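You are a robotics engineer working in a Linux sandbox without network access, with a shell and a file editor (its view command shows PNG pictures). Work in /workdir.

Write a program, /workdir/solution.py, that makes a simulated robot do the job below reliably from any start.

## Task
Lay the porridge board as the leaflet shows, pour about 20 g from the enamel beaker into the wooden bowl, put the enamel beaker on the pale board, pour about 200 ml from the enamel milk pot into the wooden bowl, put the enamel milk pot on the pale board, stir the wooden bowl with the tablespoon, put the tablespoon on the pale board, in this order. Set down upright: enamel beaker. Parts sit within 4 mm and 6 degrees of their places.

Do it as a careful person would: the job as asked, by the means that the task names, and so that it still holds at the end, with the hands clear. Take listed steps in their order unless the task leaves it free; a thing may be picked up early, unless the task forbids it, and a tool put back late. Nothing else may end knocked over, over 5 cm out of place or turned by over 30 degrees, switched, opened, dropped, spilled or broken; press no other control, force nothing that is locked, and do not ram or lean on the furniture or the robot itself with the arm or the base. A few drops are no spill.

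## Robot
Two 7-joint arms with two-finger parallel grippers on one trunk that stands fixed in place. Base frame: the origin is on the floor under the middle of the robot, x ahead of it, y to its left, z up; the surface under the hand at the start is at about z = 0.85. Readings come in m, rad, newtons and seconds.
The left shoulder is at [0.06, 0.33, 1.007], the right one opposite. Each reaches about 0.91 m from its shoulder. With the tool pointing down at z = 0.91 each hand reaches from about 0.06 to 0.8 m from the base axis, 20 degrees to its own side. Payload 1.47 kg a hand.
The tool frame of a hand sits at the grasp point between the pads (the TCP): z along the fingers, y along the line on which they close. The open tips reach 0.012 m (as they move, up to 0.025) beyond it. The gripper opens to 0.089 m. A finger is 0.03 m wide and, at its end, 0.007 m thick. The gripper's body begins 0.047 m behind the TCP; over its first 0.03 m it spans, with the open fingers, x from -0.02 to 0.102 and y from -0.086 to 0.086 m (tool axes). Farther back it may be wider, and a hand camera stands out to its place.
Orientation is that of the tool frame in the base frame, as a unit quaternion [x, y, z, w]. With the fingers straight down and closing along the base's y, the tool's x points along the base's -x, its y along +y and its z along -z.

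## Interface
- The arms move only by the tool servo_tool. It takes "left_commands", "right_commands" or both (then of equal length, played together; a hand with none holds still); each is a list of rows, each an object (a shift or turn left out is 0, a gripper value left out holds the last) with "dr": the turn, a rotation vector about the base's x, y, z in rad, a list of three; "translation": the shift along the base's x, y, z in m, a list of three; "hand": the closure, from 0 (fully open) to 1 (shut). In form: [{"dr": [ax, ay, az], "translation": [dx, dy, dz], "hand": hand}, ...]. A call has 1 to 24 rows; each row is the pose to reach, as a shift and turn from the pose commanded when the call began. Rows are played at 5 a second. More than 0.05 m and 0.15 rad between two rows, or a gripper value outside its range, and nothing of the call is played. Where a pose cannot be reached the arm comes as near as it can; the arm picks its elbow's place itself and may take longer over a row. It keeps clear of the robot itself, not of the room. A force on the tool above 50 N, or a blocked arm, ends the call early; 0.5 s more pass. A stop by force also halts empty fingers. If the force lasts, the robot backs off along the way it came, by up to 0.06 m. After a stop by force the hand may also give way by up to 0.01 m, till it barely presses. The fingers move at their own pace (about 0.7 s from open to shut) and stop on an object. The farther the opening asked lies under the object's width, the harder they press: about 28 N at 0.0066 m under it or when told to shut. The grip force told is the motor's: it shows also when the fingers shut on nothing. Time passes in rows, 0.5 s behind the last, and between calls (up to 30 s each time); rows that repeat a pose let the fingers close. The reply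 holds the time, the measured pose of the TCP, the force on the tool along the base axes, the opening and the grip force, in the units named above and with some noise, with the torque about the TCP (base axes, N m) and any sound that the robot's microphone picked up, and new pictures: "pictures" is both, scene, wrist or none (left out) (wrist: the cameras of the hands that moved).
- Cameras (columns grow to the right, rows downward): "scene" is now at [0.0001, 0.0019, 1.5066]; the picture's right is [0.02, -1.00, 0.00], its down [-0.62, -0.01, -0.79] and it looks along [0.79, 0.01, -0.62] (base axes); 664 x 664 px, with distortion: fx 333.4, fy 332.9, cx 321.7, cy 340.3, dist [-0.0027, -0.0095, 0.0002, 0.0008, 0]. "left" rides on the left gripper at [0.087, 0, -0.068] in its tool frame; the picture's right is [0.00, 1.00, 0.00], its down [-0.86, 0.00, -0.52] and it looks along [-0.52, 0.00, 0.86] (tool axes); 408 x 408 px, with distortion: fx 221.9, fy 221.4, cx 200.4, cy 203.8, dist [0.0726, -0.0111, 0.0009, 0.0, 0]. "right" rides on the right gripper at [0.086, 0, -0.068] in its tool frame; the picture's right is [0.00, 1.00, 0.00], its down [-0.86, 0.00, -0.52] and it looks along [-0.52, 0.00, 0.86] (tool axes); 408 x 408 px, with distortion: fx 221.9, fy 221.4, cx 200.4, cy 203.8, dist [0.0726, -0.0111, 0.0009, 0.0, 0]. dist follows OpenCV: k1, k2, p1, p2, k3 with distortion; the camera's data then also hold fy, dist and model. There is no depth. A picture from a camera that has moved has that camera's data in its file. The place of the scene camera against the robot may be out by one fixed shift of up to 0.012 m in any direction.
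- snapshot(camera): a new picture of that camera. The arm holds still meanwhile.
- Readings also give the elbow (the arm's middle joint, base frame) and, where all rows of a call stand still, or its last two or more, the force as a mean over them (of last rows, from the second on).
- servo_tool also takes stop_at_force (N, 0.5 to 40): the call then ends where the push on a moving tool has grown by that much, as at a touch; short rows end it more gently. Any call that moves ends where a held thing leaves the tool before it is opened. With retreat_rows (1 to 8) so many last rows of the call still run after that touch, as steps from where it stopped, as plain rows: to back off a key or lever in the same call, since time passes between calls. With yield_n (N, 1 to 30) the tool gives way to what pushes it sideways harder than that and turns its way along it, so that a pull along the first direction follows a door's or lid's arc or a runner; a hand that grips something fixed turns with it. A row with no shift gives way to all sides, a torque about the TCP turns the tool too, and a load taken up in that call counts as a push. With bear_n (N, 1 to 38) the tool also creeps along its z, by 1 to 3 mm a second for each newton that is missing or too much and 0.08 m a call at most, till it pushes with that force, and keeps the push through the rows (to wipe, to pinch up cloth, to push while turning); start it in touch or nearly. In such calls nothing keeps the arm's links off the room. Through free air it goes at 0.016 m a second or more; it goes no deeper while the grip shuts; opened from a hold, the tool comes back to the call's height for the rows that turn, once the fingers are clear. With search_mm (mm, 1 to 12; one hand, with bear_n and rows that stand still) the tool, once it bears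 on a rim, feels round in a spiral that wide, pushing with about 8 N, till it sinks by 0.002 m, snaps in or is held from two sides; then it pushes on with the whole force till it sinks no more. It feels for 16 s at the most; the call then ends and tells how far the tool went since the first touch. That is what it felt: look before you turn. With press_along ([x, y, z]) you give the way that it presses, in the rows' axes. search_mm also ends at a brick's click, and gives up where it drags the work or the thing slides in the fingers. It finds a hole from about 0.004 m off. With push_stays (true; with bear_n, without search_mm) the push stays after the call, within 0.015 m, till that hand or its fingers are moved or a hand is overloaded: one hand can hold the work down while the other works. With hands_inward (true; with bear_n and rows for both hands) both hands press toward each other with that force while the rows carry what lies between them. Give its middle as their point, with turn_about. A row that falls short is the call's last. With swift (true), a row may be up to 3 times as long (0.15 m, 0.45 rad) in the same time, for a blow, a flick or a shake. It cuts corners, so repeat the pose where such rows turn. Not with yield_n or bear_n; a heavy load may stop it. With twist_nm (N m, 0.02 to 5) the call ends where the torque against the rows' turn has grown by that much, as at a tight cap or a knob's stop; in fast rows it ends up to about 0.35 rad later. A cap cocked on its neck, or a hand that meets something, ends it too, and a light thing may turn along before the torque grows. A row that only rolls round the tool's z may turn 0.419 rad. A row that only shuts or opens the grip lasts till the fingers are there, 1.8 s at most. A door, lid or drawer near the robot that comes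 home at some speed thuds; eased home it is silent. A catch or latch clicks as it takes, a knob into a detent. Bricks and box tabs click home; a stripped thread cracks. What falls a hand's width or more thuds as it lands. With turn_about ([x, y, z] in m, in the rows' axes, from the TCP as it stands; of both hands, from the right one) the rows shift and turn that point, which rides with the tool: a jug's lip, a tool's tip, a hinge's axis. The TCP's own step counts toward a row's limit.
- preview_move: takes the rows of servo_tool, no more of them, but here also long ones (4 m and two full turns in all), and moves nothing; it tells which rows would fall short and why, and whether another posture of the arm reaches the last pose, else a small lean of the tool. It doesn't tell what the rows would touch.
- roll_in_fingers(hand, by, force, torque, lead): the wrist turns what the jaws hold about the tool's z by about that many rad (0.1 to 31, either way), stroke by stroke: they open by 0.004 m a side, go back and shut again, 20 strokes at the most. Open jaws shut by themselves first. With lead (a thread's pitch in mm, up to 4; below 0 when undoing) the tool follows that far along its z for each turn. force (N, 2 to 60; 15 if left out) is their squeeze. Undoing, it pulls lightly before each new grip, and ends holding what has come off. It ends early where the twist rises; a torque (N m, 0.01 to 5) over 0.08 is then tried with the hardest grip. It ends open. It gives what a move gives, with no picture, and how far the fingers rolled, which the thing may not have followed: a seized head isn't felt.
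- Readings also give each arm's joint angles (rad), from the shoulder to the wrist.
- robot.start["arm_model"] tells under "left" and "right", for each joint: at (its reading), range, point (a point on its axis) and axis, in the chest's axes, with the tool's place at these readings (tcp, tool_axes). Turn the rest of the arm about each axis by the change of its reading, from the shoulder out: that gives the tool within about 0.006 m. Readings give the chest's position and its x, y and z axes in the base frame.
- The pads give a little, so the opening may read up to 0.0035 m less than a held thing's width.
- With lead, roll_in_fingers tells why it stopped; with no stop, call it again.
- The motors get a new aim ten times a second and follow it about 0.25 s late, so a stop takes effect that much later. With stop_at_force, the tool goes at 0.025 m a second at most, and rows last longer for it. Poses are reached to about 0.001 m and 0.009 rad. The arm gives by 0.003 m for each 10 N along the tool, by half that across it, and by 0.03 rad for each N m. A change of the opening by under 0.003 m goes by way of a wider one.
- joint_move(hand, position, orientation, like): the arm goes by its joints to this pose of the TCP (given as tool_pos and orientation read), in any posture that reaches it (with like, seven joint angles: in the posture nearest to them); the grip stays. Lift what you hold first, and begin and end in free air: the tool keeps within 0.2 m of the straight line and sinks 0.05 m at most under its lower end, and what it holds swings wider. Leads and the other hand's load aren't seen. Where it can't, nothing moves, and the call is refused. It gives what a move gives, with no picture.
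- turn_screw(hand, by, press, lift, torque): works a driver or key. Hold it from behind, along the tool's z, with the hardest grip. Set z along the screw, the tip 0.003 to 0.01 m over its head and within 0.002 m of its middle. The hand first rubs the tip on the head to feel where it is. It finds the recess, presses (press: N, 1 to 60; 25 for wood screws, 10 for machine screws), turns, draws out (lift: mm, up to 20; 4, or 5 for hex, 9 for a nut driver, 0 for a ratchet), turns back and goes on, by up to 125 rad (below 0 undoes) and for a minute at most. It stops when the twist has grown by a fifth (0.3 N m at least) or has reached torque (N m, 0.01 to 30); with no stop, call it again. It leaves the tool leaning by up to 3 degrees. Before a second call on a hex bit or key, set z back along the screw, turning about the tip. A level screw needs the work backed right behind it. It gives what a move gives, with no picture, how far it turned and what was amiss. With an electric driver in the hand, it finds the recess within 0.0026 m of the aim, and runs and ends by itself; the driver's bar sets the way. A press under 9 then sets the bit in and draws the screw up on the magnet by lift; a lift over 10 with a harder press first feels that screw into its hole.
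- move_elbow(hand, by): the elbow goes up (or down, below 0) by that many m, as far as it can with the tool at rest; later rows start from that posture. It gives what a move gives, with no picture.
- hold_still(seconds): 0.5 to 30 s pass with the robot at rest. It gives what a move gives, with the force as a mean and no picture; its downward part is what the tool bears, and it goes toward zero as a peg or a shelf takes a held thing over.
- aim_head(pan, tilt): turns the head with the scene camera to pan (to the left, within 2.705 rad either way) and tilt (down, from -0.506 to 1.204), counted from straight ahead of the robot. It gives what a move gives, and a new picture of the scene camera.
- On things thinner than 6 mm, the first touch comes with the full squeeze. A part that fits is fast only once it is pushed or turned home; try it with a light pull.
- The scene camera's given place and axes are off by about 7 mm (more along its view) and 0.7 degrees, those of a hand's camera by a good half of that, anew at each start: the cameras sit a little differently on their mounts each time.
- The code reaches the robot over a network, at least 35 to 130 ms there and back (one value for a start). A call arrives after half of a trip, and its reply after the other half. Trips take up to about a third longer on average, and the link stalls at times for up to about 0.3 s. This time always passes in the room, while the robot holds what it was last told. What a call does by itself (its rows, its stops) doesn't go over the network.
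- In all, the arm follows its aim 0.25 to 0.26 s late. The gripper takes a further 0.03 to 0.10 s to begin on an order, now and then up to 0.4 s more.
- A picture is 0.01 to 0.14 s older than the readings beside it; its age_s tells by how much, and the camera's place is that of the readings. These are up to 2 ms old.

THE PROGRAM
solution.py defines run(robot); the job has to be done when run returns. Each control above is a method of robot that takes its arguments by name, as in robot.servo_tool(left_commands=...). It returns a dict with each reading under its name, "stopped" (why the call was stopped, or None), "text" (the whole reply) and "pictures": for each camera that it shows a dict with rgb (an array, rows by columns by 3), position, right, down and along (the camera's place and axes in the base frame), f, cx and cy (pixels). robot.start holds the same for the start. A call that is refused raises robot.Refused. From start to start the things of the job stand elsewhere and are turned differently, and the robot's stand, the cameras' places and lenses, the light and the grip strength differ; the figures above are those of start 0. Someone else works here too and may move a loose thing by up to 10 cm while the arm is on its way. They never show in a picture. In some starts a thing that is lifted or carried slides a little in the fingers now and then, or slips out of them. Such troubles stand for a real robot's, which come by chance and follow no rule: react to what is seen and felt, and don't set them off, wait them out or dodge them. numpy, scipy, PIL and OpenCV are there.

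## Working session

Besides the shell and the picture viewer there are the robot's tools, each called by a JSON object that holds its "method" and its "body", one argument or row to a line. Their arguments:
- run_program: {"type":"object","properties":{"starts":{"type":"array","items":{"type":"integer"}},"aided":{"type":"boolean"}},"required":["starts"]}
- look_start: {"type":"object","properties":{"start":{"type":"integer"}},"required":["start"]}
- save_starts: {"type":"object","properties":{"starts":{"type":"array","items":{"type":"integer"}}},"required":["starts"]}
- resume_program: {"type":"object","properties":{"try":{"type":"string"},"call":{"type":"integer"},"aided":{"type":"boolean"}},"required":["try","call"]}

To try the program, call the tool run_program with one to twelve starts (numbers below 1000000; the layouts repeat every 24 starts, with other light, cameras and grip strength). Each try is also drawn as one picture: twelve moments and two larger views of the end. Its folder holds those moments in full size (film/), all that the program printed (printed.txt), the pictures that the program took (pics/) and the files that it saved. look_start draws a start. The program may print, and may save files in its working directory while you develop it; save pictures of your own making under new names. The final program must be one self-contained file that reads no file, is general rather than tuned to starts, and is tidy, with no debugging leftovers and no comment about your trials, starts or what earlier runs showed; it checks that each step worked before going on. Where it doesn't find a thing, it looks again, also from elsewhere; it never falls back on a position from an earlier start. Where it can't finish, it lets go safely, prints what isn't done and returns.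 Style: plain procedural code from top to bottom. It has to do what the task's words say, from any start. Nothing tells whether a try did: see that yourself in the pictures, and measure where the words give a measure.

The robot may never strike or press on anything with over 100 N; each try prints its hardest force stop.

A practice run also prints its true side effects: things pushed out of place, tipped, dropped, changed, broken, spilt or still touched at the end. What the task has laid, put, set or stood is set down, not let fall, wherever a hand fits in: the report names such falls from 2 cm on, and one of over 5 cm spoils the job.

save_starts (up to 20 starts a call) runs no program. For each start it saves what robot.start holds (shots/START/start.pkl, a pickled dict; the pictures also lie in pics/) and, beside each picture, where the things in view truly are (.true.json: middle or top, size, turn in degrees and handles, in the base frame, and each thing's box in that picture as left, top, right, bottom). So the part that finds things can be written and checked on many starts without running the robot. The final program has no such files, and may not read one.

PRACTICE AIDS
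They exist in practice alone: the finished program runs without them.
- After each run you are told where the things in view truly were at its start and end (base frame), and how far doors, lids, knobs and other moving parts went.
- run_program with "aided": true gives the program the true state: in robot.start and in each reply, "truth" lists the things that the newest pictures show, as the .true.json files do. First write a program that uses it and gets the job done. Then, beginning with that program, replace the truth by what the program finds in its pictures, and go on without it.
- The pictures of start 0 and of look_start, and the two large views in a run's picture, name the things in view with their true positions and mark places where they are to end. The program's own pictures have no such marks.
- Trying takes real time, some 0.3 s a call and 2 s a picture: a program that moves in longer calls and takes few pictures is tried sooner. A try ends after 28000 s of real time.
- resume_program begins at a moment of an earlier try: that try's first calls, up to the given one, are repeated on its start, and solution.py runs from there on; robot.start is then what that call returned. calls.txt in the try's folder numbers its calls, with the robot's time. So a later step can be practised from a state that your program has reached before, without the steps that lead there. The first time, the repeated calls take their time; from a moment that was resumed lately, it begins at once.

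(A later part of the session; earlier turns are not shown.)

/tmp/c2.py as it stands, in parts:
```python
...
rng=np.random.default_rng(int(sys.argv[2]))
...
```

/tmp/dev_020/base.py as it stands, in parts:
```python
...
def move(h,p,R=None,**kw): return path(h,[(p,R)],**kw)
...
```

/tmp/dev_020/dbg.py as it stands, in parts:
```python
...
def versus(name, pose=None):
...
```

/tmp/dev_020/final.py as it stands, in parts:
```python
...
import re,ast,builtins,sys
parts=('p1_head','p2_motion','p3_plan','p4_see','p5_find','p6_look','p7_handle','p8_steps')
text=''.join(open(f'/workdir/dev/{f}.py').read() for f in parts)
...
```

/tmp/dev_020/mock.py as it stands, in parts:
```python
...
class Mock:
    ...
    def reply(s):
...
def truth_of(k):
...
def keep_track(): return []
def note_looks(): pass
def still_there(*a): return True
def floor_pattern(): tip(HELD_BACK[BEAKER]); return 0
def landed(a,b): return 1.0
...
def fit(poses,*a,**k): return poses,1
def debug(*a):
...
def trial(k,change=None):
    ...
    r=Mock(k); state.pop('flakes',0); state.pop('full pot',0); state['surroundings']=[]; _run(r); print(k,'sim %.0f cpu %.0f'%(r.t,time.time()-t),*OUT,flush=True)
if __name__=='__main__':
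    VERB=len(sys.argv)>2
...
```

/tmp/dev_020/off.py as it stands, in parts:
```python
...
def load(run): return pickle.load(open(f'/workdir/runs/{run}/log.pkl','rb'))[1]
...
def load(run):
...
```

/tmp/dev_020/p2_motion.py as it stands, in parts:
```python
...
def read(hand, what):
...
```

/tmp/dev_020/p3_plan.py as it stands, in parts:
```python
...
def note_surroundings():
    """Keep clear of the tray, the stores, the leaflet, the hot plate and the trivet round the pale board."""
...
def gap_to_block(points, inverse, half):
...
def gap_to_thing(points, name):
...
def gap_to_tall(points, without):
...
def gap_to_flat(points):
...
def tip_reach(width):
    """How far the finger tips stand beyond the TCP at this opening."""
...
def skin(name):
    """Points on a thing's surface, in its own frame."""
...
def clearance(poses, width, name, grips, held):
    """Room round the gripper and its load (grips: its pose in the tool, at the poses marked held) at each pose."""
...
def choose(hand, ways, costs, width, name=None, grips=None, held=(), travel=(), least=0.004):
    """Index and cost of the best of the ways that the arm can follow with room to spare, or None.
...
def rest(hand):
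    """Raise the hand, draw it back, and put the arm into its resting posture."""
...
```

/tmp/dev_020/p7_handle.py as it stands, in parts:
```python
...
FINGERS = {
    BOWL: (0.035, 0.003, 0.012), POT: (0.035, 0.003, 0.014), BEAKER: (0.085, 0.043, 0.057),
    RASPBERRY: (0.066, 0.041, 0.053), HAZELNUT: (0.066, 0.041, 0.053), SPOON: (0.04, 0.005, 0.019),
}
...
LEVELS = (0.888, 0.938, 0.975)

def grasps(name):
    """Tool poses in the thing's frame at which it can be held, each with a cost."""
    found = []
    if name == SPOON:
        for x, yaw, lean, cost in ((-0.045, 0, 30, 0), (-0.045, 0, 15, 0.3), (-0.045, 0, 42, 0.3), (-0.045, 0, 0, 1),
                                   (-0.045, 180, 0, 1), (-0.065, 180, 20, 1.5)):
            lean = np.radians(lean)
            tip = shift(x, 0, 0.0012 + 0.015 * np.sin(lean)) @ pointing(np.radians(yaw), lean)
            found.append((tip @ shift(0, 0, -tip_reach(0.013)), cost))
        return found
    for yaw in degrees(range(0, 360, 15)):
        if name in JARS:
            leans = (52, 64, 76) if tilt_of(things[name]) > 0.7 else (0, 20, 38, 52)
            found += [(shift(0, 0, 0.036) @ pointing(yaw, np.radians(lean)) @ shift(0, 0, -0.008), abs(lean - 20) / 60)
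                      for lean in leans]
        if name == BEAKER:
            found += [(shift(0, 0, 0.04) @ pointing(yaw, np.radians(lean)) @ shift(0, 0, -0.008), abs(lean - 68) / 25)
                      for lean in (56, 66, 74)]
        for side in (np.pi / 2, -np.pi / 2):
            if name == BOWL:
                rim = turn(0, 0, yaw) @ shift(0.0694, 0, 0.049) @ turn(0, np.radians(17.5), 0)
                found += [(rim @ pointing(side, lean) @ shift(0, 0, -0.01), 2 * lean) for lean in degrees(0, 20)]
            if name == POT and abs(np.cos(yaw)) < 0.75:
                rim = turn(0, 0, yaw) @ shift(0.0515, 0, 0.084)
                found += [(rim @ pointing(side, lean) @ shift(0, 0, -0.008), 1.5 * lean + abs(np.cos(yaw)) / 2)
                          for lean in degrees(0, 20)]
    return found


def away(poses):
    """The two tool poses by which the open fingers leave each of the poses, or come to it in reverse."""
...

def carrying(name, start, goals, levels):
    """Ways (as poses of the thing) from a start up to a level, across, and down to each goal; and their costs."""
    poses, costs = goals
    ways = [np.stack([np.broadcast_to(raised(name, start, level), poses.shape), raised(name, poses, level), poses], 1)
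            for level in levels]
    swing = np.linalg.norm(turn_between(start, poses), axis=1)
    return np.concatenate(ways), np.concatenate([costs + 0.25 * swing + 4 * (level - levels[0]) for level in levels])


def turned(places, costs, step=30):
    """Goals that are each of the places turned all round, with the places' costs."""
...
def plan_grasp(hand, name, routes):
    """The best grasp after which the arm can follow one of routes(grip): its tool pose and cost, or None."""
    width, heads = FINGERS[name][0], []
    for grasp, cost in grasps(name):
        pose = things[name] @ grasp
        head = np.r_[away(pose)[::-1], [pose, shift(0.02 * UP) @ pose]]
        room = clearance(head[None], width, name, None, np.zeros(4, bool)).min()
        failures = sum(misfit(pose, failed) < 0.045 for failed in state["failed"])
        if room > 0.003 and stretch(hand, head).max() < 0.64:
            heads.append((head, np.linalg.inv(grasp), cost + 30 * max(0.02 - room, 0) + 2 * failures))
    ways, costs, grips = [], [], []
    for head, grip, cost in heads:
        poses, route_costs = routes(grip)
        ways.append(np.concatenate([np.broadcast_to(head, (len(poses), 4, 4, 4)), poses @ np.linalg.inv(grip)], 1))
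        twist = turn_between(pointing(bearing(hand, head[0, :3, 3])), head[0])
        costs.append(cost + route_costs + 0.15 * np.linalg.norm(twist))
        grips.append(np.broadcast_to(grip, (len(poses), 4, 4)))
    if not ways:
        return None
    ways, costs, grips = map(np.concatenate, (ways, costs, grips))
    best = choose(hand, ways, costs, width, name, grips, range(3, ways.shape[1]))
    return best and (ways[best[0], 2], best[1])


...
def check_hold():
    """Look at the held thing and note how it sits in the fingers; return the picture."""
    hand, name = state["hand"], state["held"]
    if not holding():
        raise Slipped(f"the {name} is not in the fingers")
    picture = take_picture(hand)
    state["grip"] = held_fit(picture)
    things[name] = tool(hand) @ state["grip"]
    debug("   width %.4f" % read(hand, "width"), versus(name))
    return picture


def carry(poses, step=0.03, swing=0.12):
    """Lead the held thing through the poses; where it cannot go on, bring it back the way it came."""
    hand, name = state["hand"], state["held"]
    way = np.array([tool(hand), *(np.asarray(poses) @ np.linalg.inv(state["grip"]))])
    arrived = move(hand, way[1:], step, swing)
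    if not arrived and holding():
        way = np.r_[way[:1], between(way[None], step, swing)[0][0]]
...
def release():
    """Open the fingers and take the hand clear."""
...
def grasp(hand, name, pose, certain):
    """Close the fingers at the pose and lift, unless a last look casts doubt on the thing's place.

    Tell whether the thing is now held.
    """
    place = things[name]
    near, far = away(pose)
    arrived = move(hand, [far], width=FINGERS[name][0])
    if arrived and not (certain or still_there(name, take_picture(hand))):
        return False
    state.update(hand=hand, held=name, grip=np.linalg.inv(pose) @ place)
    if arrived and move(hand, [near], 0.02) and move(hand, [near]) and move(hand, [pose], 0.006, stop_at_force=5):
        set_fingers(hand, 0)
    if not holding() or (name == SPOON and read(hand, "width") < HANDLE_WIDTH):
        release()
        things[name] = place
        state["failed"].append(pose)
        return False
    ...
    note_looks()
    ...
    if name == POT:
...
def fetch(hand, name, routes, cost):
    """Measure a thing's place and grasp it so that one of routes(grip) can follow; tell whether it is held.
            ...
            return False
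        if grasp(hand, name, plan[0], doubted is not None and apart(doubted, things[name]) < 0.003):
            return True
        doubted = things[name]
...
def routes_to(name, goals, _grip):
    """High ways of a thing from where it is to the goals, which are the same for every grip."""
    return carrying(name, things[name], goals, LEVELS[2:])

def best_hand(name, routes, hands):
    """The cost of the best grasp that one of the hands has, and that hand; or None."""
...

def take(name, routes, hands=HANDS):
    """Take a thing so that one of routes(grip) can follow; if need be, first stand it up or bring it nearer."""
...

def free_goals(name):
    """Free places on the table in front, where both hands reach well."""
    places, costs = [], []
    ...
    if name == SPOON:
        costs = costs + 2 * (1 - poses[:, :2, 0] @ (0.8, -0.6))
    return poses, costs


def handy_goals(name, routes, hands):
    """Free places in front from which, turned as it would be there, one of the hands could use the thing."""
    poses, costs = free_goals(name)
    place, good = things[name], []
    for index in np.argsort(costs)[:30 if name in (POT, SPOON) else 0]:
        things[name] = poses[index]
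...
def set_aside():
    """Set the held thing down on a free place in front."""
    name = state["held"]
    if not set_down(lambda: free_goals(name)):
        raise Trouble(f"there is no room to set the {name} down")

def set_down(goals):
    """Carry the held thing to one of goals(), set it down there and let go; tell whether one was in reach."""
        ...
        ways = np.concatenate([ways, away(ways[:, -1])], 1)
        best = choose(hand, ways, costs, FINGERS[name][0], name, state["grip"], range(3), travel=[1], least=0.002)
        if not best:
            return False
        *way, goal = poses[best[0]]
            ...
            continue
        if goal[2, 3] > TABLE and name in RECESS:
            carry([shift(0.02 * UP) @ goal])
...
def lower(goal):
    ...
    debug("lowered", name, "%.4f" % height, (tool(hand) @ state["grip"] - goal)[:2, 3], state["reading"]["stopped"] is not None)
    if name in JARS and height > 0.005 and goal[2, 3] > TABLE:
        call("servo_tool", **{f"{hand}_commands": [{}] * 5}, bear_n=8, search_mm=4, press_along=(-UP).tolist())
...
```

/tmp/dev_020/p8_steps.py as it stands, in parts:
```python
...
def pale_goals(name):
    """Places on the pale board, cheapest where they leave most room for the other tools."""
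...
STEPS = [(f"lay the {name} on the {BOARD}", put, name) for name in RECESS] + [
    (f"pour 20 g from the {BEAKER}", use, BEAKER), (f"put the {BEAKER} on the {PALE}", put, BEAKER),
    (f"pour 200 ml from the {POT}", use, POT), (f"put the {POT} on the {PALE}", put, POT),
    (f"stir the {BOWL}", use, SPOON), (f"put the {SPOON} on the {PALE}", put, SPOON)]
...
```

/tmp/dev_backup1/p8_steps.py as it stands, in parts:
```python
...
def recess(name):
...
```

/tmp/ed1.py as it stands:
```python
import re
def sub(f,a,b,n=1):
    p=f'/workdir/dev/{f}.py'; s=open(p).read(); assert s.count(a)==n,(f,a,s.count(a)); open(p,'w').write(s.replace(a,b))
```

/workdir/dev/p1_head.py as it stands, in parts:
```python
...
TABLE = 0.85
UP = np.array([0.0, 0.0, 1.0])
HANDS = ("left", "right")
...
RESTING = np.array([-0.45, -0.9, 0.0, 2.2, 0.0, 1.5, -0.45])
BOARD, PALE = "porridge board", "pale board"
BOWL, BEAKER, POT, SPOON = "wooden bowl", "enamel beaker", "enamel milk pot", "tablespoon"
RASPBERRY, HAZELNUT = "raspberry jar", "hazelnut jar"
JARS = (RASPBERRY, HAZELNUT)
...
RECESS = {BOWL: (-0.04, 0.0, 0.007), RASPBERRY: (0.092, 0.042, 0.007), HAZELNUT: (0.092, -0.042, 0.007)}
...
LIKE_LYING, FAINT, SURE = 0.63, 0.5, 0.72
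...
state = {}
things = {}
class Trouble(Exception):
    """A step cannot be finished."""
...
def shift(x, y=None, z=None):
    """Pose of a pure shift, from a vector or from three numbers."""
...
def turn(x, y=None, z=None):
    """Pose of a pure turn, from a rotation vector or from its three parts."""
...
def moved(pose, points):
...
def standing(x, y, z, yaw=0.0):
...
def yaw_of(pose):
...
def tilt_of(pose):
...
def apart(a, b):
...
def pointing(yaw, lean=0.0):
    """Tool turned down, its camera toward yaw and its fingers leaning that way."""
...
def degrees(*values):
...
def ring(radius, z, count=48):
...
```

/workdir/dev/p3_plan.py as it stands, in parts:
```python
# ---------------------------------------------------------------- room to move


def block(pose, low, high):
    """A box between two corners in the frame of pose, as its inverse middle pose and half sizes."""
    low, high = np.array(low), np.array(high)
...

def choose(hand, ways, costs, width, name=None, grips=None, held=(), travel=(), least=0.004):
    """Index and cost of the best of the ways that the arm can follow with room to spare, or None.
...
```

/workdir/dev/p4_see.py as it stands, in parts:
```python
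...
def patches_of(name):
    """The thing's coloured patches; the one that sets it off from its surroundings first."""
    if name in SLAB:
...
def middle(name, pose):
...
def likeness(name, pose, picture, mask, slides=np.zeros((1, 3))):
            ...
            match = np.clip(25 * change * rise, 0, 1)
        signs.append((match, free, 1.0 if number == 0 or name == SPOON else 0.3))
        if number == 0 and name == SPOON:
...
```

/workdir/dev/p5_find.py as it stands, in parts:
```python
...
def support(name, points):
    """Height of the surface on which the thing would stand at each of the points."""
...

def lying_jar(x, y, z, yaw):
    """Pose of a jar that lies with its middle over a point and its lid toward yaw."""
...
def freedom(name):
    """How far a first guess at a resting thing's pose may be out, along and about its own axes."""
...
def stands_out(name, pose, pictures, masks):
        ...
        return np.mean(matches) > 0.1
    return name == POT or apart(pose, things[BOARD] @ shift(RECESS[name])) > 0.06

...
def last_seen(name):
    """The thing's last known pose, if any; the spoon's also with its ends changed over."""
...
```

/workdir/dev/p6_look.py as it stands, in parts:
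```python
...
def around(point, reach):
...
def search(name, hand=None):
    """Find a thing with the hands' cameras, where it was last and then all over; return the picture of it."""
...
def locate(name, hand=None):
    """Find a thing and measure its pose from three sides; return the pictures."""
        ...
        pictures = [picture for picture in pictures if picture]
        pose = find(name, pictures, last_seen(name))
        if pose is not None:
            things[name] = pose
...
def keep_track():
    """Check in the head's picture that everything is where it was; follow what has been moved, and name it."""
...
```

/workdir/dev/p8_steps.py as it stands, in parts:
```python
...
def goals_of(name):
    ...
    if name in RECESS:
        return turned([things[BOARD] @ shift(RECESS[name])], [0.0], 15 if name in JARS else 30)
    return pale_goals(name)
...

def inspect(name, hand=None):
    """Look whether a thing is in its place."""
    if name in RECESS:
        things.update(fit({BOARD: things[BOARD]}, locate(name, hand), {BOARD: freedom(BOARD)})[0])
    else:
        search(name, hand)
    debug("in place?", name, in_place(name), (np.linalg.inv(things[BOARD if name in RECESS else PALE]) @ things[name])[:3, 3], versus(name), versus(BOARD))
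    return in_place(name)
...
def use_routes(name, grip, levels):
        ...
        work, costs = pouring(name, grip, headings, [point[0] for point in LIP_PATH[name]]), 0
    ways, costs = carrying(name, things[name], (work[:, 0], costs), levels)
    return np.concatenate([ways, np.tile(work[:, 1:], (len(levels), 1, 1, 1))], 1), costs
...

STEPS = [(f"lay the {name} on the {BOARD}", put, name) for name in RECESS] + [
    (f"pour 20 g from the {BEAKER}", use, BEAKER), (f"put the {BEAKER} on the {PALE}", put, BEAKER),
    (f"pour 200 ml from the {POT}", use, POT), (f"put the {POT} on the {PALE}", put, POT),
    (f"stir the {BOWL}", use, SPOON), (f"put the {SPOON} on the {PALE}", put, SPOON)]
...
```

View /tmp/m0.png

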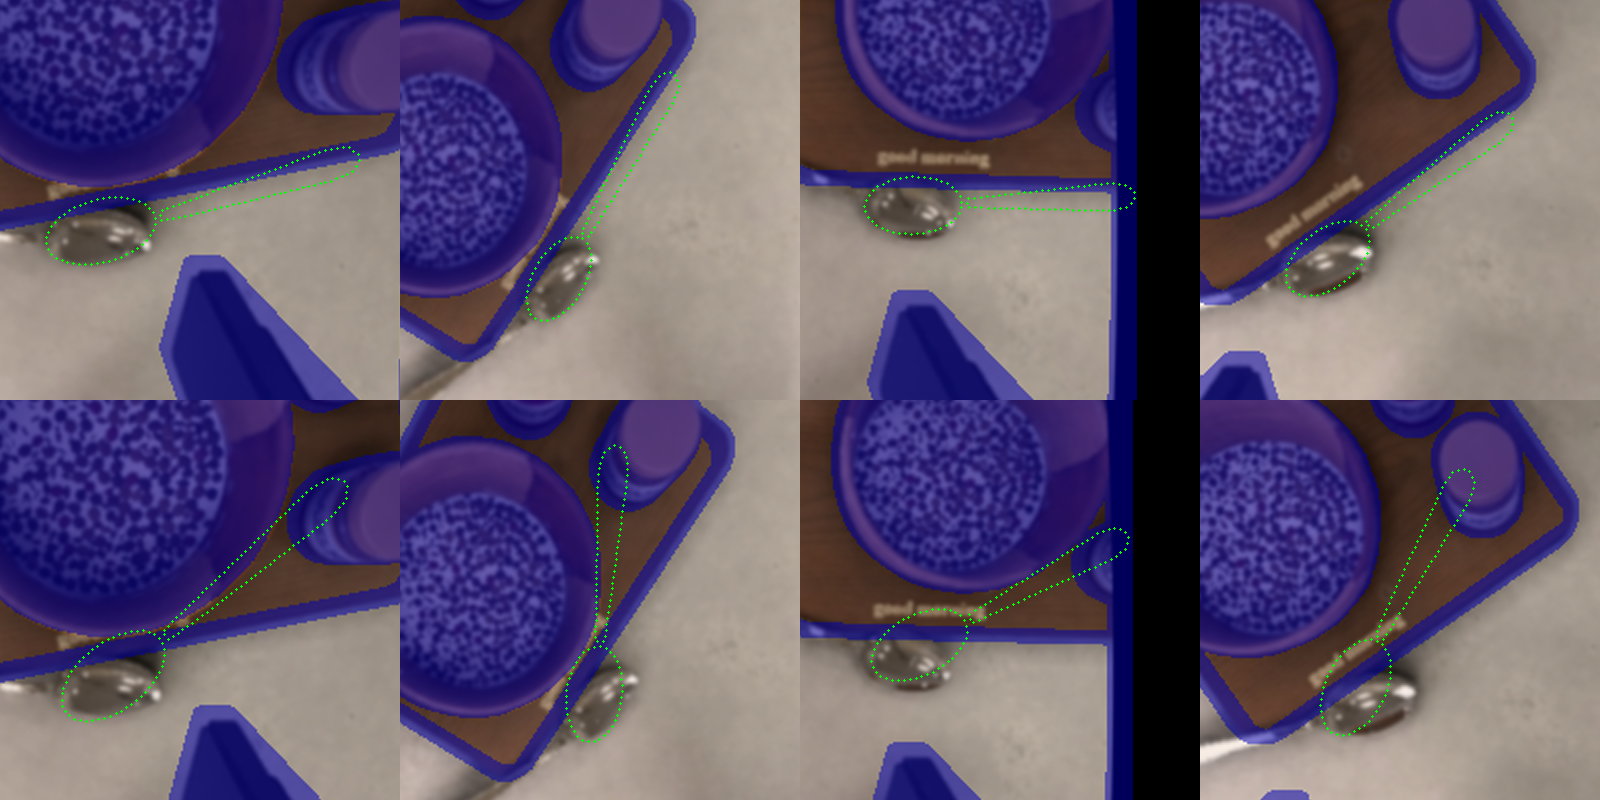

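```bash
cd /workdir; cat > /tmp/ed3.py <<'E'
exec(open('/tmp/ed1.py').read())
sub('p4_see','''        signs.append((match, free, 1.0 if number == 0 or name == SPOON else 0.3))''','''        signs.append((match, free, 1.0 if number == 0 else 1.8 if name == SPOON else 0.3))''')
sub('p6_look','''        pose = find(name, pictures, last_seen(name))
''','''        pose = find(name, pictures, last_seen(name), SURE)
        if pose is None:
            pose = find(name, pictures, last_seen(name) + suspects(name, pictures, around(point, 0.16)))
''')
sub('p7_handle','''SPOON: (0.04, 0.005, 0.019),''','''SPOON: (0.036, 0.005, 0.023),''')
sub('p7_handle','''RASPBERRY: (0.066, 0.041, 0.053), HAZELNUT: (0.066, 0.041, 0.053),''','''RASPBERRY: (0.066, 0.041, 0.055), HAZELNUT: (0.066, 0.041, 0.055),''')
s=open('/workdir/dev/p7_handle.py').read(); i=s.index('def grasps(name)'); j=s.index('        if name == BEAKER:\n            found +=')
s=s[:i]+'''def spoon_grasps():
    """Grasps on the spoon's handle; the deeper and shallower ones serve where it does not lie flat."""
    found = []
    for x, yaw, lean, cost in ((-0.045, 0, 30, 0), (-0.045, 0, 15, 0.3), (-0.045, 0, 42, 0.3), (-0.045, 0, 0, 1),
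                               (-0.045, 180, 0, 1), (-0.065, 180, 20, 1.5), (-0.065, 0, 20, 2), (-0.08, 0, 0, 3),
                               (-0.08, 180, 0, 3), (-0.085, 0, 25, 3)):
        lean = np.radians(lean)
        for height, more in ((-0.004, 0), (0.0012, 0.3), (0.004, 4)):
            tip = shift(x, 0, height + 0.015 * np.sin(lean)) @ pointing(np.radians(yaw), lean)
            found.append((tip @ shift(0, 0, -tip_reach(0.013)), cost + more))
    return found


def lying_grasps():
    """Grasps on a lying jar: across it, best from the lid's side so that it can be stood up; or by its two ends."""
    found = []
    for yaw in degrees(range(-50, 51, 10)):
        for back, cost in ((0.008, 0), (0.014, 1)):
            found += [(shift(0, 0, 0.036) @ pointing(yaw, np.radians(lean)) @ shift(0, 0, -back), cost + lean / 60)
                      for lean in (52, 64, 76, 90)]
            found += [(shift(0, 0, 0.026) @ pointing(yaw, np.radians(lean)) @ turn(0, 0, np.radians(roll))
                       @ shift(0, 0, -back), cost + 2) for lean, roll in ((90, 90), (90, -90), (90, 180), (115, 180))]
    return found


def grasps(name):
    """Tool poses in the thing's frame at which it can be held, each with a cost."""
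    if name == SPOON:
        return spoon_grasps()
    if name in JARS and tilt_of(things[name]) > 0.7:
        return lying_grasps()
    found = []
    for yaw in degrees(range(0, 360, 15)):
        if name in JARS:
            found += [(shift(0, 0, 0.036) @ pointing(yaw, np.radians(lean)) @ shift(0, 0, -0.008), abs(lean - 20) / 60)
                      for lean in (0, 20, 38, 52)]
'''+s[j:]
open('/workdir/dev/p7_handle.py','w').write(s)
sub('p7_handle','''def lying_grasps():''','''def lying_grasps(pose):''')
sub('p7_handle','''    for yaw in degrees(range(-50, 51, 10)):''','''    for yaw in np.arctan2(*-pose[2, 1::-1]) + degrees(range(-50, 51, 10)):''')
sub('p7_handle','''return lying_grasps()''','''return lying_grasps(things[name])''')
sub('p7_handle','''def carrying(name,''','''def freed(name):
    """A thing's pose after the least step aside that lets it rise without brushing its neighbours."""
    if name == state["held"]:
        return things[name]
    rising = moved(things[name], skin(name)) + np.multiply.outer((0.015, 0.04, 0.07), UP)[:, None]
    for length in (0, 0.008, 0.016, 0.028):
        steps = ring(length, 0, 12 if length else 1)
        gaps = gap_to_tall(rising + steps[:, None, None], name).min((1, 2))
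        if gaps.max() > 0.003:
            break
    return shift(steps[np.argmax(gaps)]) @ things[name]


def carrying(name,''')
sub('p7_handle','''    width, heads = FINGERS[name][0], []
''','''    width, lifted, heads = FINGERS[name][0], shift(0.02 * UP) @ freed(name), []
''')
sub('p7_handle','''[pose, shift(0.02 * UP) @ pose]]''','''[pose, lifted @ grasp]]''')
sub('p7_handle','''range(3, ways.shape[1]))''','''range(4, ways.shape[1]))''')
sub('p7_handle','''    """Close the fingers at the pose and lift, unless a last look casts doubt on the thing's place.

    Tell whether the thing is now held.
    """
''','''    """Close the fingers at the pose, unless a last look casts doubt on the thing's place; tell whether they hold it."""
''')
sub('p7_handle','''versus(name))
    note_looks()
    carry([shift(0.015 * UP) @ place], 0.01)
''','''versus(name))
    return True


def lift(start):
    """Raise the thing that has just been gripped a little over the pose from which it is to be carried."""
    name = state["held"]
    note_looks()
    carry([shift(0.015 * UP) @ start], 0.01)
''')
sub('p7_handle','''        note_looks()
    return True
''','''        note_looks()
''')
sub('p7_handle','''        if grasp(hand, name, plan[0], doubted is not None and apart(doubted, things[name]) < 0.003):
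''','''        start = freed(name)
        if grasp(hand, name, plan[0], doubted is not None and apart(doubted, things[name]) < 0.003):
            lift(start)
''')
sub('p7_handle','''    return carrying(name, things[name], goals, LEVELS[2:])''','''    return carrying(name, freed(name), goals, LEVELS[2:])''')
sub('p8_steps','''carrying(name, things[name], (work[:, 0], costs), levels)''','''carrying(name, freed(name), (work[:, 0], costs), levels)''')
sub('p7_handle','''    """Free places on the table in front, where both hands reach well."""''','''    """Free places on the table in front, where both hands reach well; a lying jar may at need stay lying."""''')
sub('p7_handle','''        costs = costs + 2 * (1 - poses[:, :2, 0] @ (0.8, -0.6))
''','''        costs = costs + 2 * (1 - poses[:, :2, 0] @ (0.8, -0.6))
    if name in JARS and tilt_of(things[name]) > 0.7:
        return np.r_[poses, poses @ lying_jar(0, 0, 0, np.pi)], np.r_[costs, costs + 8 - 2 * poses[:, 0, 0]]
''')
sub('p7_handle','''        if goal[2, 3] > TABLE and name in RECESS:''','''        if name in RECESS and off_middle(name, goal) < 0.01:''')
sub('p7_handle','''height > 0.005 and goal[2, 3] > TABLE:''','''height > 0.005 and off_middle(name, goal) < 0.01:''')
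sub('p5_find','''    return name == POT or apart(pose, things[BOARD] @ shift(RECESS[name])) > 0.06''','''    return name == POT or off_middle(name, pose) > 0.06''')
sub('p5_find','''def lying_jar(x''','''def recess(name):
    """Pose of a part that stands in the middle of its recess."""
    return things[BOARD] @ shift(RECESS[name])


def off_middle(name, pose):
    return apart(pose, recess(name))


def lying_jar(x''')
sub('p8_steps','''turned([things[BOARD] @ shift(RECESS[name])],''','''turned([recess(name)],''')
sub('p8_steps','''def inspect(name, hand=None):
    """Look whether a thing is in its place."""
    if name in RECESS:
        things.update(fit({BOARD: things[BOARD]}, locate(name, hand), {BOARD: freedom(BOARD)})[0])
    else:
        search(name, hand)
''','''def measure(name, hand):
    """Measure a part's pose and the board's in the same pictures; return the hand that has looked."""
    pictures = locate(name, hand)
    things.update(fit({BOARD: things[BOARD]}, pictures, {BOARD: freedom(BOARD)})[0])
    return pictures[0]["camera"]


def centre_bowl(hand):
    """Slide the bowl, which has some play in its recess, until a look shows it near the middle."""
    limit = 0.0032 if "flakes" in state else 0.0022
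    for _ in range(3):
        debug("bowl off", (things[BOWL] - recess(BOWL))[:2, 3], versus(BOWL), versus(BOARD))
        goal = standing(*recess(BOWL)[:3, 3], yaw_of(things[BOWL]))
        if not limit < off_middle(BOWL, things[BOWL]) < 0.007:
            return
        rest(hand)
        plan = plan_grasp(hand, BOWL, lambda _: (goal[None, None], np.zeros(1)))
        if plan and grasp(hand, BOWL, plan[0], False):
            move(hand, [goal @ np.linalg.inv(state["grip"])], 0.001, stop_at_force=6)
            release()
        hand = measure(BOWL, hand)


def inspect(name, hand=None):
    """Look whether a thing is in its place."""
    if name == BOWL:
        centre_bowl(measure(name, hand))
    elif name in JARS:
        measure(name, hand)
    else:
        search(name, hand)
''')
sub('p8_steps','''for name in RECESS] + [
''','''for name in RECESS] + [
    (f"see that the {BOWL} is in the middle of its recess", inspect, BOWL),
''')
E
python /tmp/ed3.py; python dev/final.py /tmp/try.py
cat > /tmp/mk2.py <<'E'
import sys; src=open('/workdir/dev/mock.py').read().replace("if __name__=='__main__':","if False:"); exec(src)
def suspects(*a): return []
def rating(*a): return [1]
def open_view(*a): return 0
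def find(name,*a,**k): return things[name]
E
cat > /tmp/mk3.py <<'E'
exec(open('/tmp/mk2.py').read())
VERB=len(sys.argv)>1
def ch(T):
    t=pickle.load(open('/tmp/st100.pkl','rb'))[0]; T[HAZELNUT]=t[HAZELNUT]; T[BEAKER]=standing(0.677,-0.064,TABLE)
STEPS[:]=STEPS[:4]
trial(4,ch)
E
python /tmp/mk3.py v | grep -v "rated\|located" | tail -32 | cut -c1-160
```

```text
undefined set()
unused set()
1976 lines; long: []
[107|10.2] chose left None cost 2.83 room 0.091 arm 0.196 margin 0.44 jerk 0.12 reach 0.311 own 0.10 of 32
[112|11.1] chose left hazelnut jar cost 1.14 room 0.023 arm 0.164 margin 0.40 jerk 0.11 reach 0.536 own 0.21 of 74
[112|11.9] chose right hazelnut jar cost 0.78 room 0.024 arm 0.169 margin 0.68 jerk 0.33 reach 0.452 own 0.15 of 88
[112|12.1] chose right None cost 0.74 room 0.125 arm 0.214 margin 0.43 jerk 0.18 reach 0.258 own 0.17 of 26
[115|12.1] chose right None cost 0.16 room 0.034 arm 0.173 margin 0.52 jerk 0.24 reach 0.294 own 0.18 of 22
[117|12.2] chose right None cost 1.52 room 0.038 arm 0.177 margin 0.38 jerk 0.09 reach 0.180 own 0.21 of 12
[118|13.1] chose right hazelnut jar cost 0.86 room 0.024 arm 0.171 margin 0.42 jerk 0.20 reach 0.461 own 0.21 of 40
[124|13.2] grasped hazelnut jar 0.048 [-0. -0.  0.] 
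[125|13.4] chose right hazelnut jar cost 0.79 room 0.024 arm 0.172 margin 0.81 jerk 0.14 reach 0.461 own 0.26 of 30
[132|13.5] move ended right None 0.022000079231761317 [-0.1268  0.0228  0.7366  2.3466  0.2106  0.4542 -0.4922] []
[132|13.5] lowered hazelnut jar 0.0000 [-0. -0.] False
[134|13.5] chose right None cost 0.70 room 0.083 arm 0.192 margin 0.22 jerk 0.21 reach 0.155 own 0.26 of 34
[136|13.6] chose right None cost 1.12 room 0.027 arm 0.200 margin 0.24 jerk 0.19 reach 0.277 own 0.27 of 18
[138|13.7] chose right None cost 1.59 room 0.028 arm 0.212 margin 0.35 jerk 0.24 reach 0.177 own 0.20 of 10
[140|13.7] in place? hazelnut jar True [ 0.092 -0.042  0.007]  
Done: lay the hazelnut jar on the porridge board.
[140|13.7] STEP see that the wooden bowl is in the middle of its recess
[140|13.8] chose right None cost 2.06 room 0.116 arm 0.258 margin 0.34 jerk 0.22 reach 0.255 own 0.21 of 20
[144|14.0] chose left None cost 0.13 room 0.097 arm 0.281 margin 0.58 jerk 0.10 reach 0.297 own 0.21 of 41
[147|14.1] chose left None cost 0.15 room 0.083 arm 0.271 margin 0.52 jerk 0.12 reach 0.294 own 0.26 of 36
[148|14.2] chose left None cost 0.76 room 0.073 arm 0.213 margin 0.31 jerk 0.21 reach 0.270 own 0.13 of 34
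[151|14.3] bowl off [-0.  0.]  
[151|14.3] in place? wooden bowl True [-0.04  -0.     0.007]  
Done: see that the wooden bowl is in the middle of its recess.
[151|14.4] chose left None cost 0.13 room 0.083 arm 0.222 margin 0.48 jerk 0.09 reach 0.297 own 0.14 of 40
[153|14.6] chose left None cost 0.14 room 0.083 arm 0.274 margin 0.53 jerk 0.11 reach 0.294 own 0.24 of 38
[154|14.6] chose left None cost 0.86 room 0.079 arm 0.253 margin 0.43 jerk 0.18 reach 0.317 own 0.14 of 35
[157|14.7] bowl off [-0.  0.]  
[157|14.7] in place? wooden bowl True [-0.04  -0.     0.007]  
[157|14.7] chose left None cost 1.90 room 0.116 arm 0.269 margin 0.72 jerk 0.02 reach 0.367 own 0.14 of 36
Done: check that everything is still in its place.
4 sim 161 cpu 15 | Gl0.4/31 Pl0.2/31 | Gl0.5/29 Pl0.6/29 | Gl5.8/11 Pl3.8/11 Gr0.9/24 Pr0.8/24 |
```

```bash
cd /workdir; cat > /tmp/mk4.py <<'E'
exec(open('/tmp/mk2.py').read())
name={'j':HAZELNUT,'s':SPOON}[sys.argv[1]]; rng=np.random.default_rng(int(sys.argv[2])); OUT=[]
def debug(*a): pass
fails=0; N=int(sys.argv[3])
for it in range(N):
    k=int(rng.integers(24)); T=truth_of(k); r=Mock(k)
    state.update(robot=r,reading=r.start,held=None,failed=[],hand='left'); things.clear(); things.update(T); note_surroundings()
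    for h in HANDS: r.q[h]=RESTING.copy()
    state['reading']=r.reply()
    things[BOWL]=recess(BOWL); things[RASPBERRY]=recess(RASPBERRY)
    if name==SPOON:
        things[HAZELNUT]=recess(HAZELNUT)
        for n in (BEAKER,POT): things[n]=pale_goals(n)[0][0]
    while True:
        if name==SPOON:
            a,b=[(T[SPOON][:2,3],recess(BOWL)[:2,3]),((0.36,0.15),things[PALE][:2,3])][int(rng.random()<0.3)]
            p=np.array(a)+(np.array(b)-a)*rng.random()+rng.normal(0,0.03,2)
            P=standing(*p,TABLE,rng.uniform(0,6.28)); pts=moved(P,np.c_[np.linspace(-0.1,0.1,21),np.zeros(21),np.full(21,0.01)]); pts=np.r_[pts,moved(P,skin(SPOON))]
            h=support(SPOON,pts[:21])-TABLE
            if h.max()>0:
                if h[10]>0: P=shift(h.max()*UP)@P
                else:
                    x=np.linspace(-0.1,0.1,21); e=x[h>0][np.argmin(np.abs(x[h>0]))]; o=-0.09 if e>0 else 0.065; sl=h.max()/(e-o); P=P@shift(0,0,-o*sl)@turn(0,-sl,0)
            elif support(SPOON,pts).max()>TABLE: continue
            if gap_to_tall(pts+h.max()*UP,SPOON).min()>0.002: break
        else:
            a,b=T[name][:2,3],recess(name)[:2,3]; p=a+(b-a)*rng.random()+rng.normal(0,0.04,2); yaw=rng.uniform(0,6.28)
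            def ok(p):
                z=support(BEAKER,np.r_[p,0][None])[0]; P=lying_jar(*p,z,yaw); pts=moved(P,np.concatenate([ring(0.024,q,24) for q in (0,0.026,0.052)]))
                return P if gap_to_tall(pts,name).min()>-0.001 and gap_to_flat(pts).min()>-0.0005 and np.linalg.norm(p-things[BOWL][:2,3])>0.06 else None
            if ok(p) is None: continue
            d=np.array([-np.sin(yaw),np.cos(yaw)])*0.002
            for _ in range(int(rng.integers(60))):
                if ok(p+d) is None: break
                p=p+d
            P=ok(p); break
    things[name]=P; t=time.time()
    goals=free_goals(name); best=best_hand(name,partial(routes_to,name,goals),HANDS)
    if best is None:
        fails+=1; pts=moved(P,skin(name)); gaps={n:round(gap_to_thing(pts,n).min(),3) for n in things if n!=name}; gaps.update({f's{i}':round(gap_to_block(pts,*b).min(),3) for i,b in enumerate(state['surroundings'])})
        rooms=[(clearance(np.r_[away(P@g)[::-1],[P@g]][None],FINGERS[name][0],name,None,np.zeros(3,bool)).min()) for g,c in grasps(name)]
        print(k,middle(name,P),'yaw',round(np.degrees(np.arctan2(*P[1::-1,0 if name==SPOON else 2]))),{n[-6:]:float(g) for n,g in gaps.items() if g<0.03},'best room %.3f'%max(rooms),flush=True)
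print(name,'fails',fails,'of',N)
E
(timeout 280 python /tmp/mk4.py j 1 70 > /tmp/j.txt &  timeout 280 python /tmp/mk4.py s 1 70 > /tmp/s.txt; wait); cat /tmp/j.txt /tmp/s.txt
```

```text
20 [0.5545 0.0292 0.89  ] yaw -76 {' board': 0.0, 'n bowl': -0.001, 'ry jar': 0.008} best room 0.008
23 [ 0.6235 -0.0179  0.89  ] yaw 45 {' board': 0.008, 'n bowl': 0.001} best room -0.000
14 [0.5189 0.0305 0.89  ] yaw -1 {' board': 0.0, 'n bowl': 0.001, 'ry jar': 0.002} best room 0.003
12 [0.5802 0.044  0.89  ] yaw 67 {' board': 0.0, 'n bowl': 0.004, 'ry jar': 0.02} best room 0.003
11 [0.6575 0.293  0.885 ] yaw -6 {' board': 0.0} best room 0.089
1 [ 0.5025 -0.034   0.89  ] yaw -25 {' board': 0.0, 'n bowl': 0.004, 'ry jar': 0.002} best room -0.002
1 [0.5886 0.0299 0.89  ] yaw 85 {' board': 0.0, 'n bowl': -0.002} best room 0.004
0 [0.6138 0.1324 0.89  ] yaw 171 {' board': 0.019, 'n bowl': -0.001} best room 0.009
0 [ 0.5084 -0.0099  0.89  ] yaw -64 {' board': 0.0, 'n bowl': 0.001, 'ry jar': 0.0} best room 0.003
hazelnut jar fails 9 of 70
10 [ 0.5374 -0.0191  0.874 ] yaw -71 {' board': 0.008, 'n bowl': 0.008, 'ry jar': 0.02, 'ut jar': 0.015} best room -0.006
1 [0.589  0.18   0.8688] yaw 23 {' board': -0.003, 'n bowl': 0.004} best room -0.002
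23 [0.5519 0.1112 0.8678] yaw 140 {' board': 0.009} best room -0.004
13 [ 0.4855 -0.0615  0.8647] yaw -19 {' board': 0.009} best room -0.006
13 [0.6644 0.2843 0.869 ] yaw -161 {' board': 0.008} best room -0.004
8 [0.395  0.1583 0.858 ] yaw 104 {' board': 0.005} best room -1.000
14 [0.6367 0.277  0.8648] yaw 112 {' board': 0.009, 'lk pot': 0.004} best room 0.002
19 [0.5071 0.0159 0.874 ] yaw 170 {' board': 0.008, 'n bowl': 0.009} best room 0.011
3 [ 0.4734 -0.1984  0.8663] yaw -142 {' board': 0.009} best room -0.003
tablespoon fails 9 of 70
```

```bash
cd /workdir; cat > /tmp/ed4.py <<'E'
exec(open('/tmp/ed1.py').read())
sub('p7_handle','''    """Free places on the table in front, where both hands reach well; a lying jar may at need stay lying."""''','''    """Free places on the table in front, where both hands reach well."""''')
sub('p7_handle','''    if name in JARS and tilt_of(things[name]) > 0.7:
        return np.r_[poses, poses @ lying_jar(0, 0, 0, np.pi)], np.r_[costs, costs + 8 - 2 * poses[:, 0, 0]]
    return poses, costs
''','''    return poses, costs


def lying_goals(name):
    """Free places for a jar that cannot be stood up as it is held; best with its lid toward the robot."""
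    poses, costs = free_goals(name)
    return poses @ lying_jar(0, 0, 0, np.pi), costs + 2 * (1 - poses[:, 0, 0])
''')
s=open('/workdir/dev/p7_handle.py').read(); i=s.index('def take(name'); j=s.index('def free_goals')
s=s[:i]+'''def plan_taking(name, routes, hands):
    """The best grasp's cost and hand, its routes, and the goals to which the thing must first go, if any; or None."""
    lying = tilt_of(things[name]) > 0.7
    best = None if lying else best_hand(name, routes, hands)
    if best:
        return *best, routes, None
    for goals in [handy_goals(name, routes, hands)] + ([lying_goals(name)] if lying and name in JARS else []):
        best = best_hand(name, partial(routes_to, name, goals), HANDS)
        if best:
            return *best, partial(routes_to, name, goals), goals
    return None


def take(name, routes, hands=HANDS):
    """Take a thing so that one of routes(grip) can follow; if need be, first stand it up or bring it nearer.

    Where it is hemmed in, each new look is followed by a plan with less room to spare.
    """
    state["least room"] = LEAST_ROOM
    for _ in range(12):
        for hand in HANDS:
            rest(hand)
        keep_track()
        plan = plan_taking(name, routes, hands)
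        if plan is None:
            locate(name)
            state["least room"] = max(state["least room"] - 0.004, -0.008)
            continue
        cost, hand, ways, goals = plan
        if fetch(hand, name, ways, cost):
            if goals is None and tilt_of(things[name]) < 0.7:
                return
            if not (goals and set_down(lambda: goals)):
                set_aside()
            state["least room"] = LEAST_ROOM
    raise Trouble(f"the {name} could not be taken")


'''+s[j:]
open('/workdir/dev/p7_handle.py','w').write(s)
sub('p7_handle','''        if room > 0.003 and stretch''','''        if room > state["least room"] and stretch''')
sub('p7_handle','''range(4, ways.shape[1]))''','''range(4, ways.shape[1]), least=state["least room"])''')
sub('p7_handle','''        best = choose(hand, ways, costs, FINGERS[name][0], name, state["grip"], range(3), travel=[1], least=0.002)
''','''        best = choose(hand, ways, costs, FINGERS[name][0], name, state["grip"], range(3), travel=[1],
                      least=state["least room"] - 0.002)
''')
sub('p7_handle','''    if not set_down(lambda: free_goals(name)):
''','''    if not (set_down(lambda: free_goals(name)) or (name in JARS and set_down(lambda: lying_goals(name)))):
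''')
sub('p3_plan','''held=(), travel=(), least=0.004):''','''held=(), travel=(), least=LEAST_ROOM):''')
sub('p3_plan','''room to move

''','''room to move

LEAST_ROOM = 0.004

''')
sub('p8_steps','''    things.clear()
    open_steps''','''    state["least room"] = LEAST_ROOM
    things.clear()
    open_steps''')
sub('p8_steps','''    state["least room"] = LEAST_ROOM
    things.clear()
    open_steps''','''    things.clear()
    open_steps''')
E
python /tmp/ed4.py; python dev/final.py /tmp/try.py
python - <<'E'
s=open('/tmp/mk4.py').read()
s=s.replace("""    goals=free_goals(name); best=best_hand(name,partial(routes_to,name,goals),HANDS)
    if best is None:
        fails+=1;""","""    for state['least room'] in (0.004,0,-0.004,-0.008):
        best=plan_taking(name,partial(routes_to,name,free_goals(name)),HANDS) if name!=SPOON else best_hand(name,partial(routes_to,name,free_goals(name)),HANDS)
        if best: break
    if best is None or state['least room']<0.004:
        print('FAIL' if best is None else state['least room'],end=' '); fails+=best is None;""")
open('/tmp/mk4.py','w').write(s)
E
(timeout 400 python /tmp/mk4.py j 1 70 > /tmp/j.txt &  timeout 400 python /tmp/mk4.py s 1 70 > /tmp/s.txt; wait); cat /tmp/j.txt /tmp/s.txt
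```

```text
undefined set()
unused set()
1999 lines; long: []
-0.008 20 [0.5545 0.0292 0.89  ] yaw -76 {' board': 0.0, 'n bowl': -0.001, 'ry jar': 0.008} best room 0.008
-0.004 23 [ 0.6235 -0.0179  0.89  ] yaw 45 {' board': 0.008, 'n bowl': 0.001} best room -0.000
-0.004 14 [0.5189 0.0305 0.89  ] yaw -1 {' board': 0.0, 'n bowl': 0.001, 'ry jar': 0.002} best room 0.003
0 12 [0.5802 0.044  0.89  ] yaw 67 {' board': 0.0, 'n bowl': 0.004, 'ry jar': 0.02} best room 0.003
-0.004 1 [ 0.5025 -0.034   0.89  ] yaw -25 {' board': 0.0, 'n bowl': 0.004, 'ry jar': 0.002} best room -0.002
0 1 [0.5886 0.0299 0.89  ] yaw 85 {' board': 0.0, 'n bowl': -0.002} best room 0.004
-0.004 0 [0.6138 0.1324 0.89  ] yaw 171 {' board': 0.019, 'n bowl': -0.001} best room 0.009
0 0 [ 0.5084 -0.0099  0.89  ] yaw -64 {' board': 0.0, 'n bowl': 0.001, 'ry jar': 0.0} best room 0.003
hazelnut jar fails 0 of 70
-0.008 10 [ 0.5374 -0.0191  0.874 ] yaw -71 {' board': 0.008, 'n bowl': 0.008, 'ry jar': 0.02, 'ut jar': 0.015} best room -0.006
-0.008 1 [0.589  0.18   0.8688] yaw 23 {' board': -0.003, 'n bowl': 0.004} best room -0.002
FAIL 23 [0.5519 0.1112 0.8678] yaw 140 {' board': 0.009} best room -0.004
-0.008 13 [ 0.4855 -0.0615  0.8647] yaw -19 {' board': 0.009} best room -0.006
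-0.004 13 [0.6644 0.2843 0.869 ] yaw -161 {' board': 0.008} best room -0.004
FAIL 8 [0.395  0.1583 0.858 ] yaw 104 {' board': 0.005} best room -1.000
0 14 [0.6367 0.277  0.8648] yaw 112 {' board': 0.009, 'lk pot': 0.004} best room 0.002
FAIL 19 [0.5071 0.0159 0.874 ] yaw 170 {' board': 0.008, 'n bowl': 0.009} best room 0.011
-0.004 3 [ 0.4734 -0.1984  0.8663] yaw -142 {' board': 0.009} best room -0.003
tablespoon fails 3 of 70
```

```bash
cd /workdir && ls dev && wc -l dev/*.py && cat /tmp/mk2.py | head -60 && cat /tmp/rp.py
```

```text
base.py
build.sh
data.py
dbg.py
e1.py
e2.py
e3.py
e4.py
e5.py
e6.py
e7.py
e8.py
final.py
mock.py
off.py
p1_head.py
p2_motion.py
p3_plan.py
p4_see.py
p5_find.py
p6_look.py
p7_handle.py
p8_steps.py
sheet.py
vis.py
x_dump.py
x_milk.py
x_nopour.py
    84 dev/base.py
    15 dev/data.py
    64 dev/dbg.py
    34 dev/e1.py
    30 dev/e2.py
    46 dev/e3.py
    82 dev/e4.py
    18 dev/e5.py
    30 dev/e6.py
    31 dev/e7.py
    27 dev/e8.py
    21 dev/final.py
    70 dev/mock.py
    55 dev/off.py
   136 dev/p1_head.py
   111 dev/p2_motion.py
   191 dev/p3_plan.py
   394 dev/p4_see.py
   242 dev/p5_find.py
   180 dev/p6_look.py
   412 dev/p7_handle.py
   365 dev/p8_steps.py
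    16 dev/sheet.py
    92 dev/vis.py
    35 dev/x_dump.py
    35 dev/x_milk.py
     7 dev/x_nopour.py
  2823 total
import sys; src=open('/workdir/dev/mock.py').read().replace("if __name__=='__main__':","if False:"); exec(src)
def suspects(*a): return []
def rating(*a): return [1]
def open_view(*a): return 0
def find(name,*a,**k): return things[name]
exec(open('/workdir/dev/off.py').read())
import json,glob
def raw_of(run,i):
    f=glob.glob(f'/workdir/runs/{run}/pics/{int(i):03d}_*.png')[0]; r=json.load(open(f[:-4]+'.json')); r['rgb']=cv2.imread(f)[...,::-1].copy(); r['cam']=f[:-4].split('_')[-1]; return r
def pic_of(run,i,width=OPEN):
    r=raw_of(run,i); r['tool']={h:chain(h,RESTING[None])[0][0] for h in HANDS}; r['width']={h:width for h in HANDS}; r['joints']={h:RESTING for h in HANDS}; r['tag']=str(i)
    if r['cam']!='scene':
        s=raw_of(run,0) ; c=r['cam']
        P=shift(r['position']); P[:3,:3]=Rotation.from_matrix(np.c_[r['right'],r['down'],r['along']]).as_matrix()
        M=shift(CAMERA); M[:3,:3]=Rotation.from_matrix(np.c_[[0,1,0],[-0.856,0,-0.517],[-0.517,0,0.856]]).as_matrix()
        r['tool'][c]=P@np.linalg.inv(M)
    return dev(r)
def ids_of(run): return sorted({int(f.split('/')[-1][:f.split('/')[-1].index('_')]) for f in glob.glob(f'/workdir/runs/{run}/pics/*.png')})
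def replay_survey(run,names=NAMES[2:]):
    reset(); state['held']=None
    ids=ids_of(run)[2:15]; P=[pic_of(run,i) for i in ids]; overview,pictures=P[0],P[1:]
    things.update({n:find(n,[overview],suspects(n,[overview],WORKTOP)) for n in SLAB}); note_surroundings(); calibrate(overview,pictures); note_surroundings()
    state['first pictures']=pictures
    for name in names:
        pose = find(name, [overview] + pictures, suspects(name, [overview], WORKTOP), SURE)
        pose = find(name, pictures, suspects(name, pictures, WORKTOP)) if pose is None else pose
        if pose is not None: things[name] = pose
    calibrate(overview,pictures)
    return overview,pictures
def debug(*a): print(*a)

def restore_st(run,k):
    reset(); state['held']=None; t,state['errors'],state['surroundings']=pickle.load(open(f'/tmp/st{k}.pkl','rb')); things.update(t); state['first pictures']=[pic_of(run,i) for i in ids_of(run)[3:15]]
```

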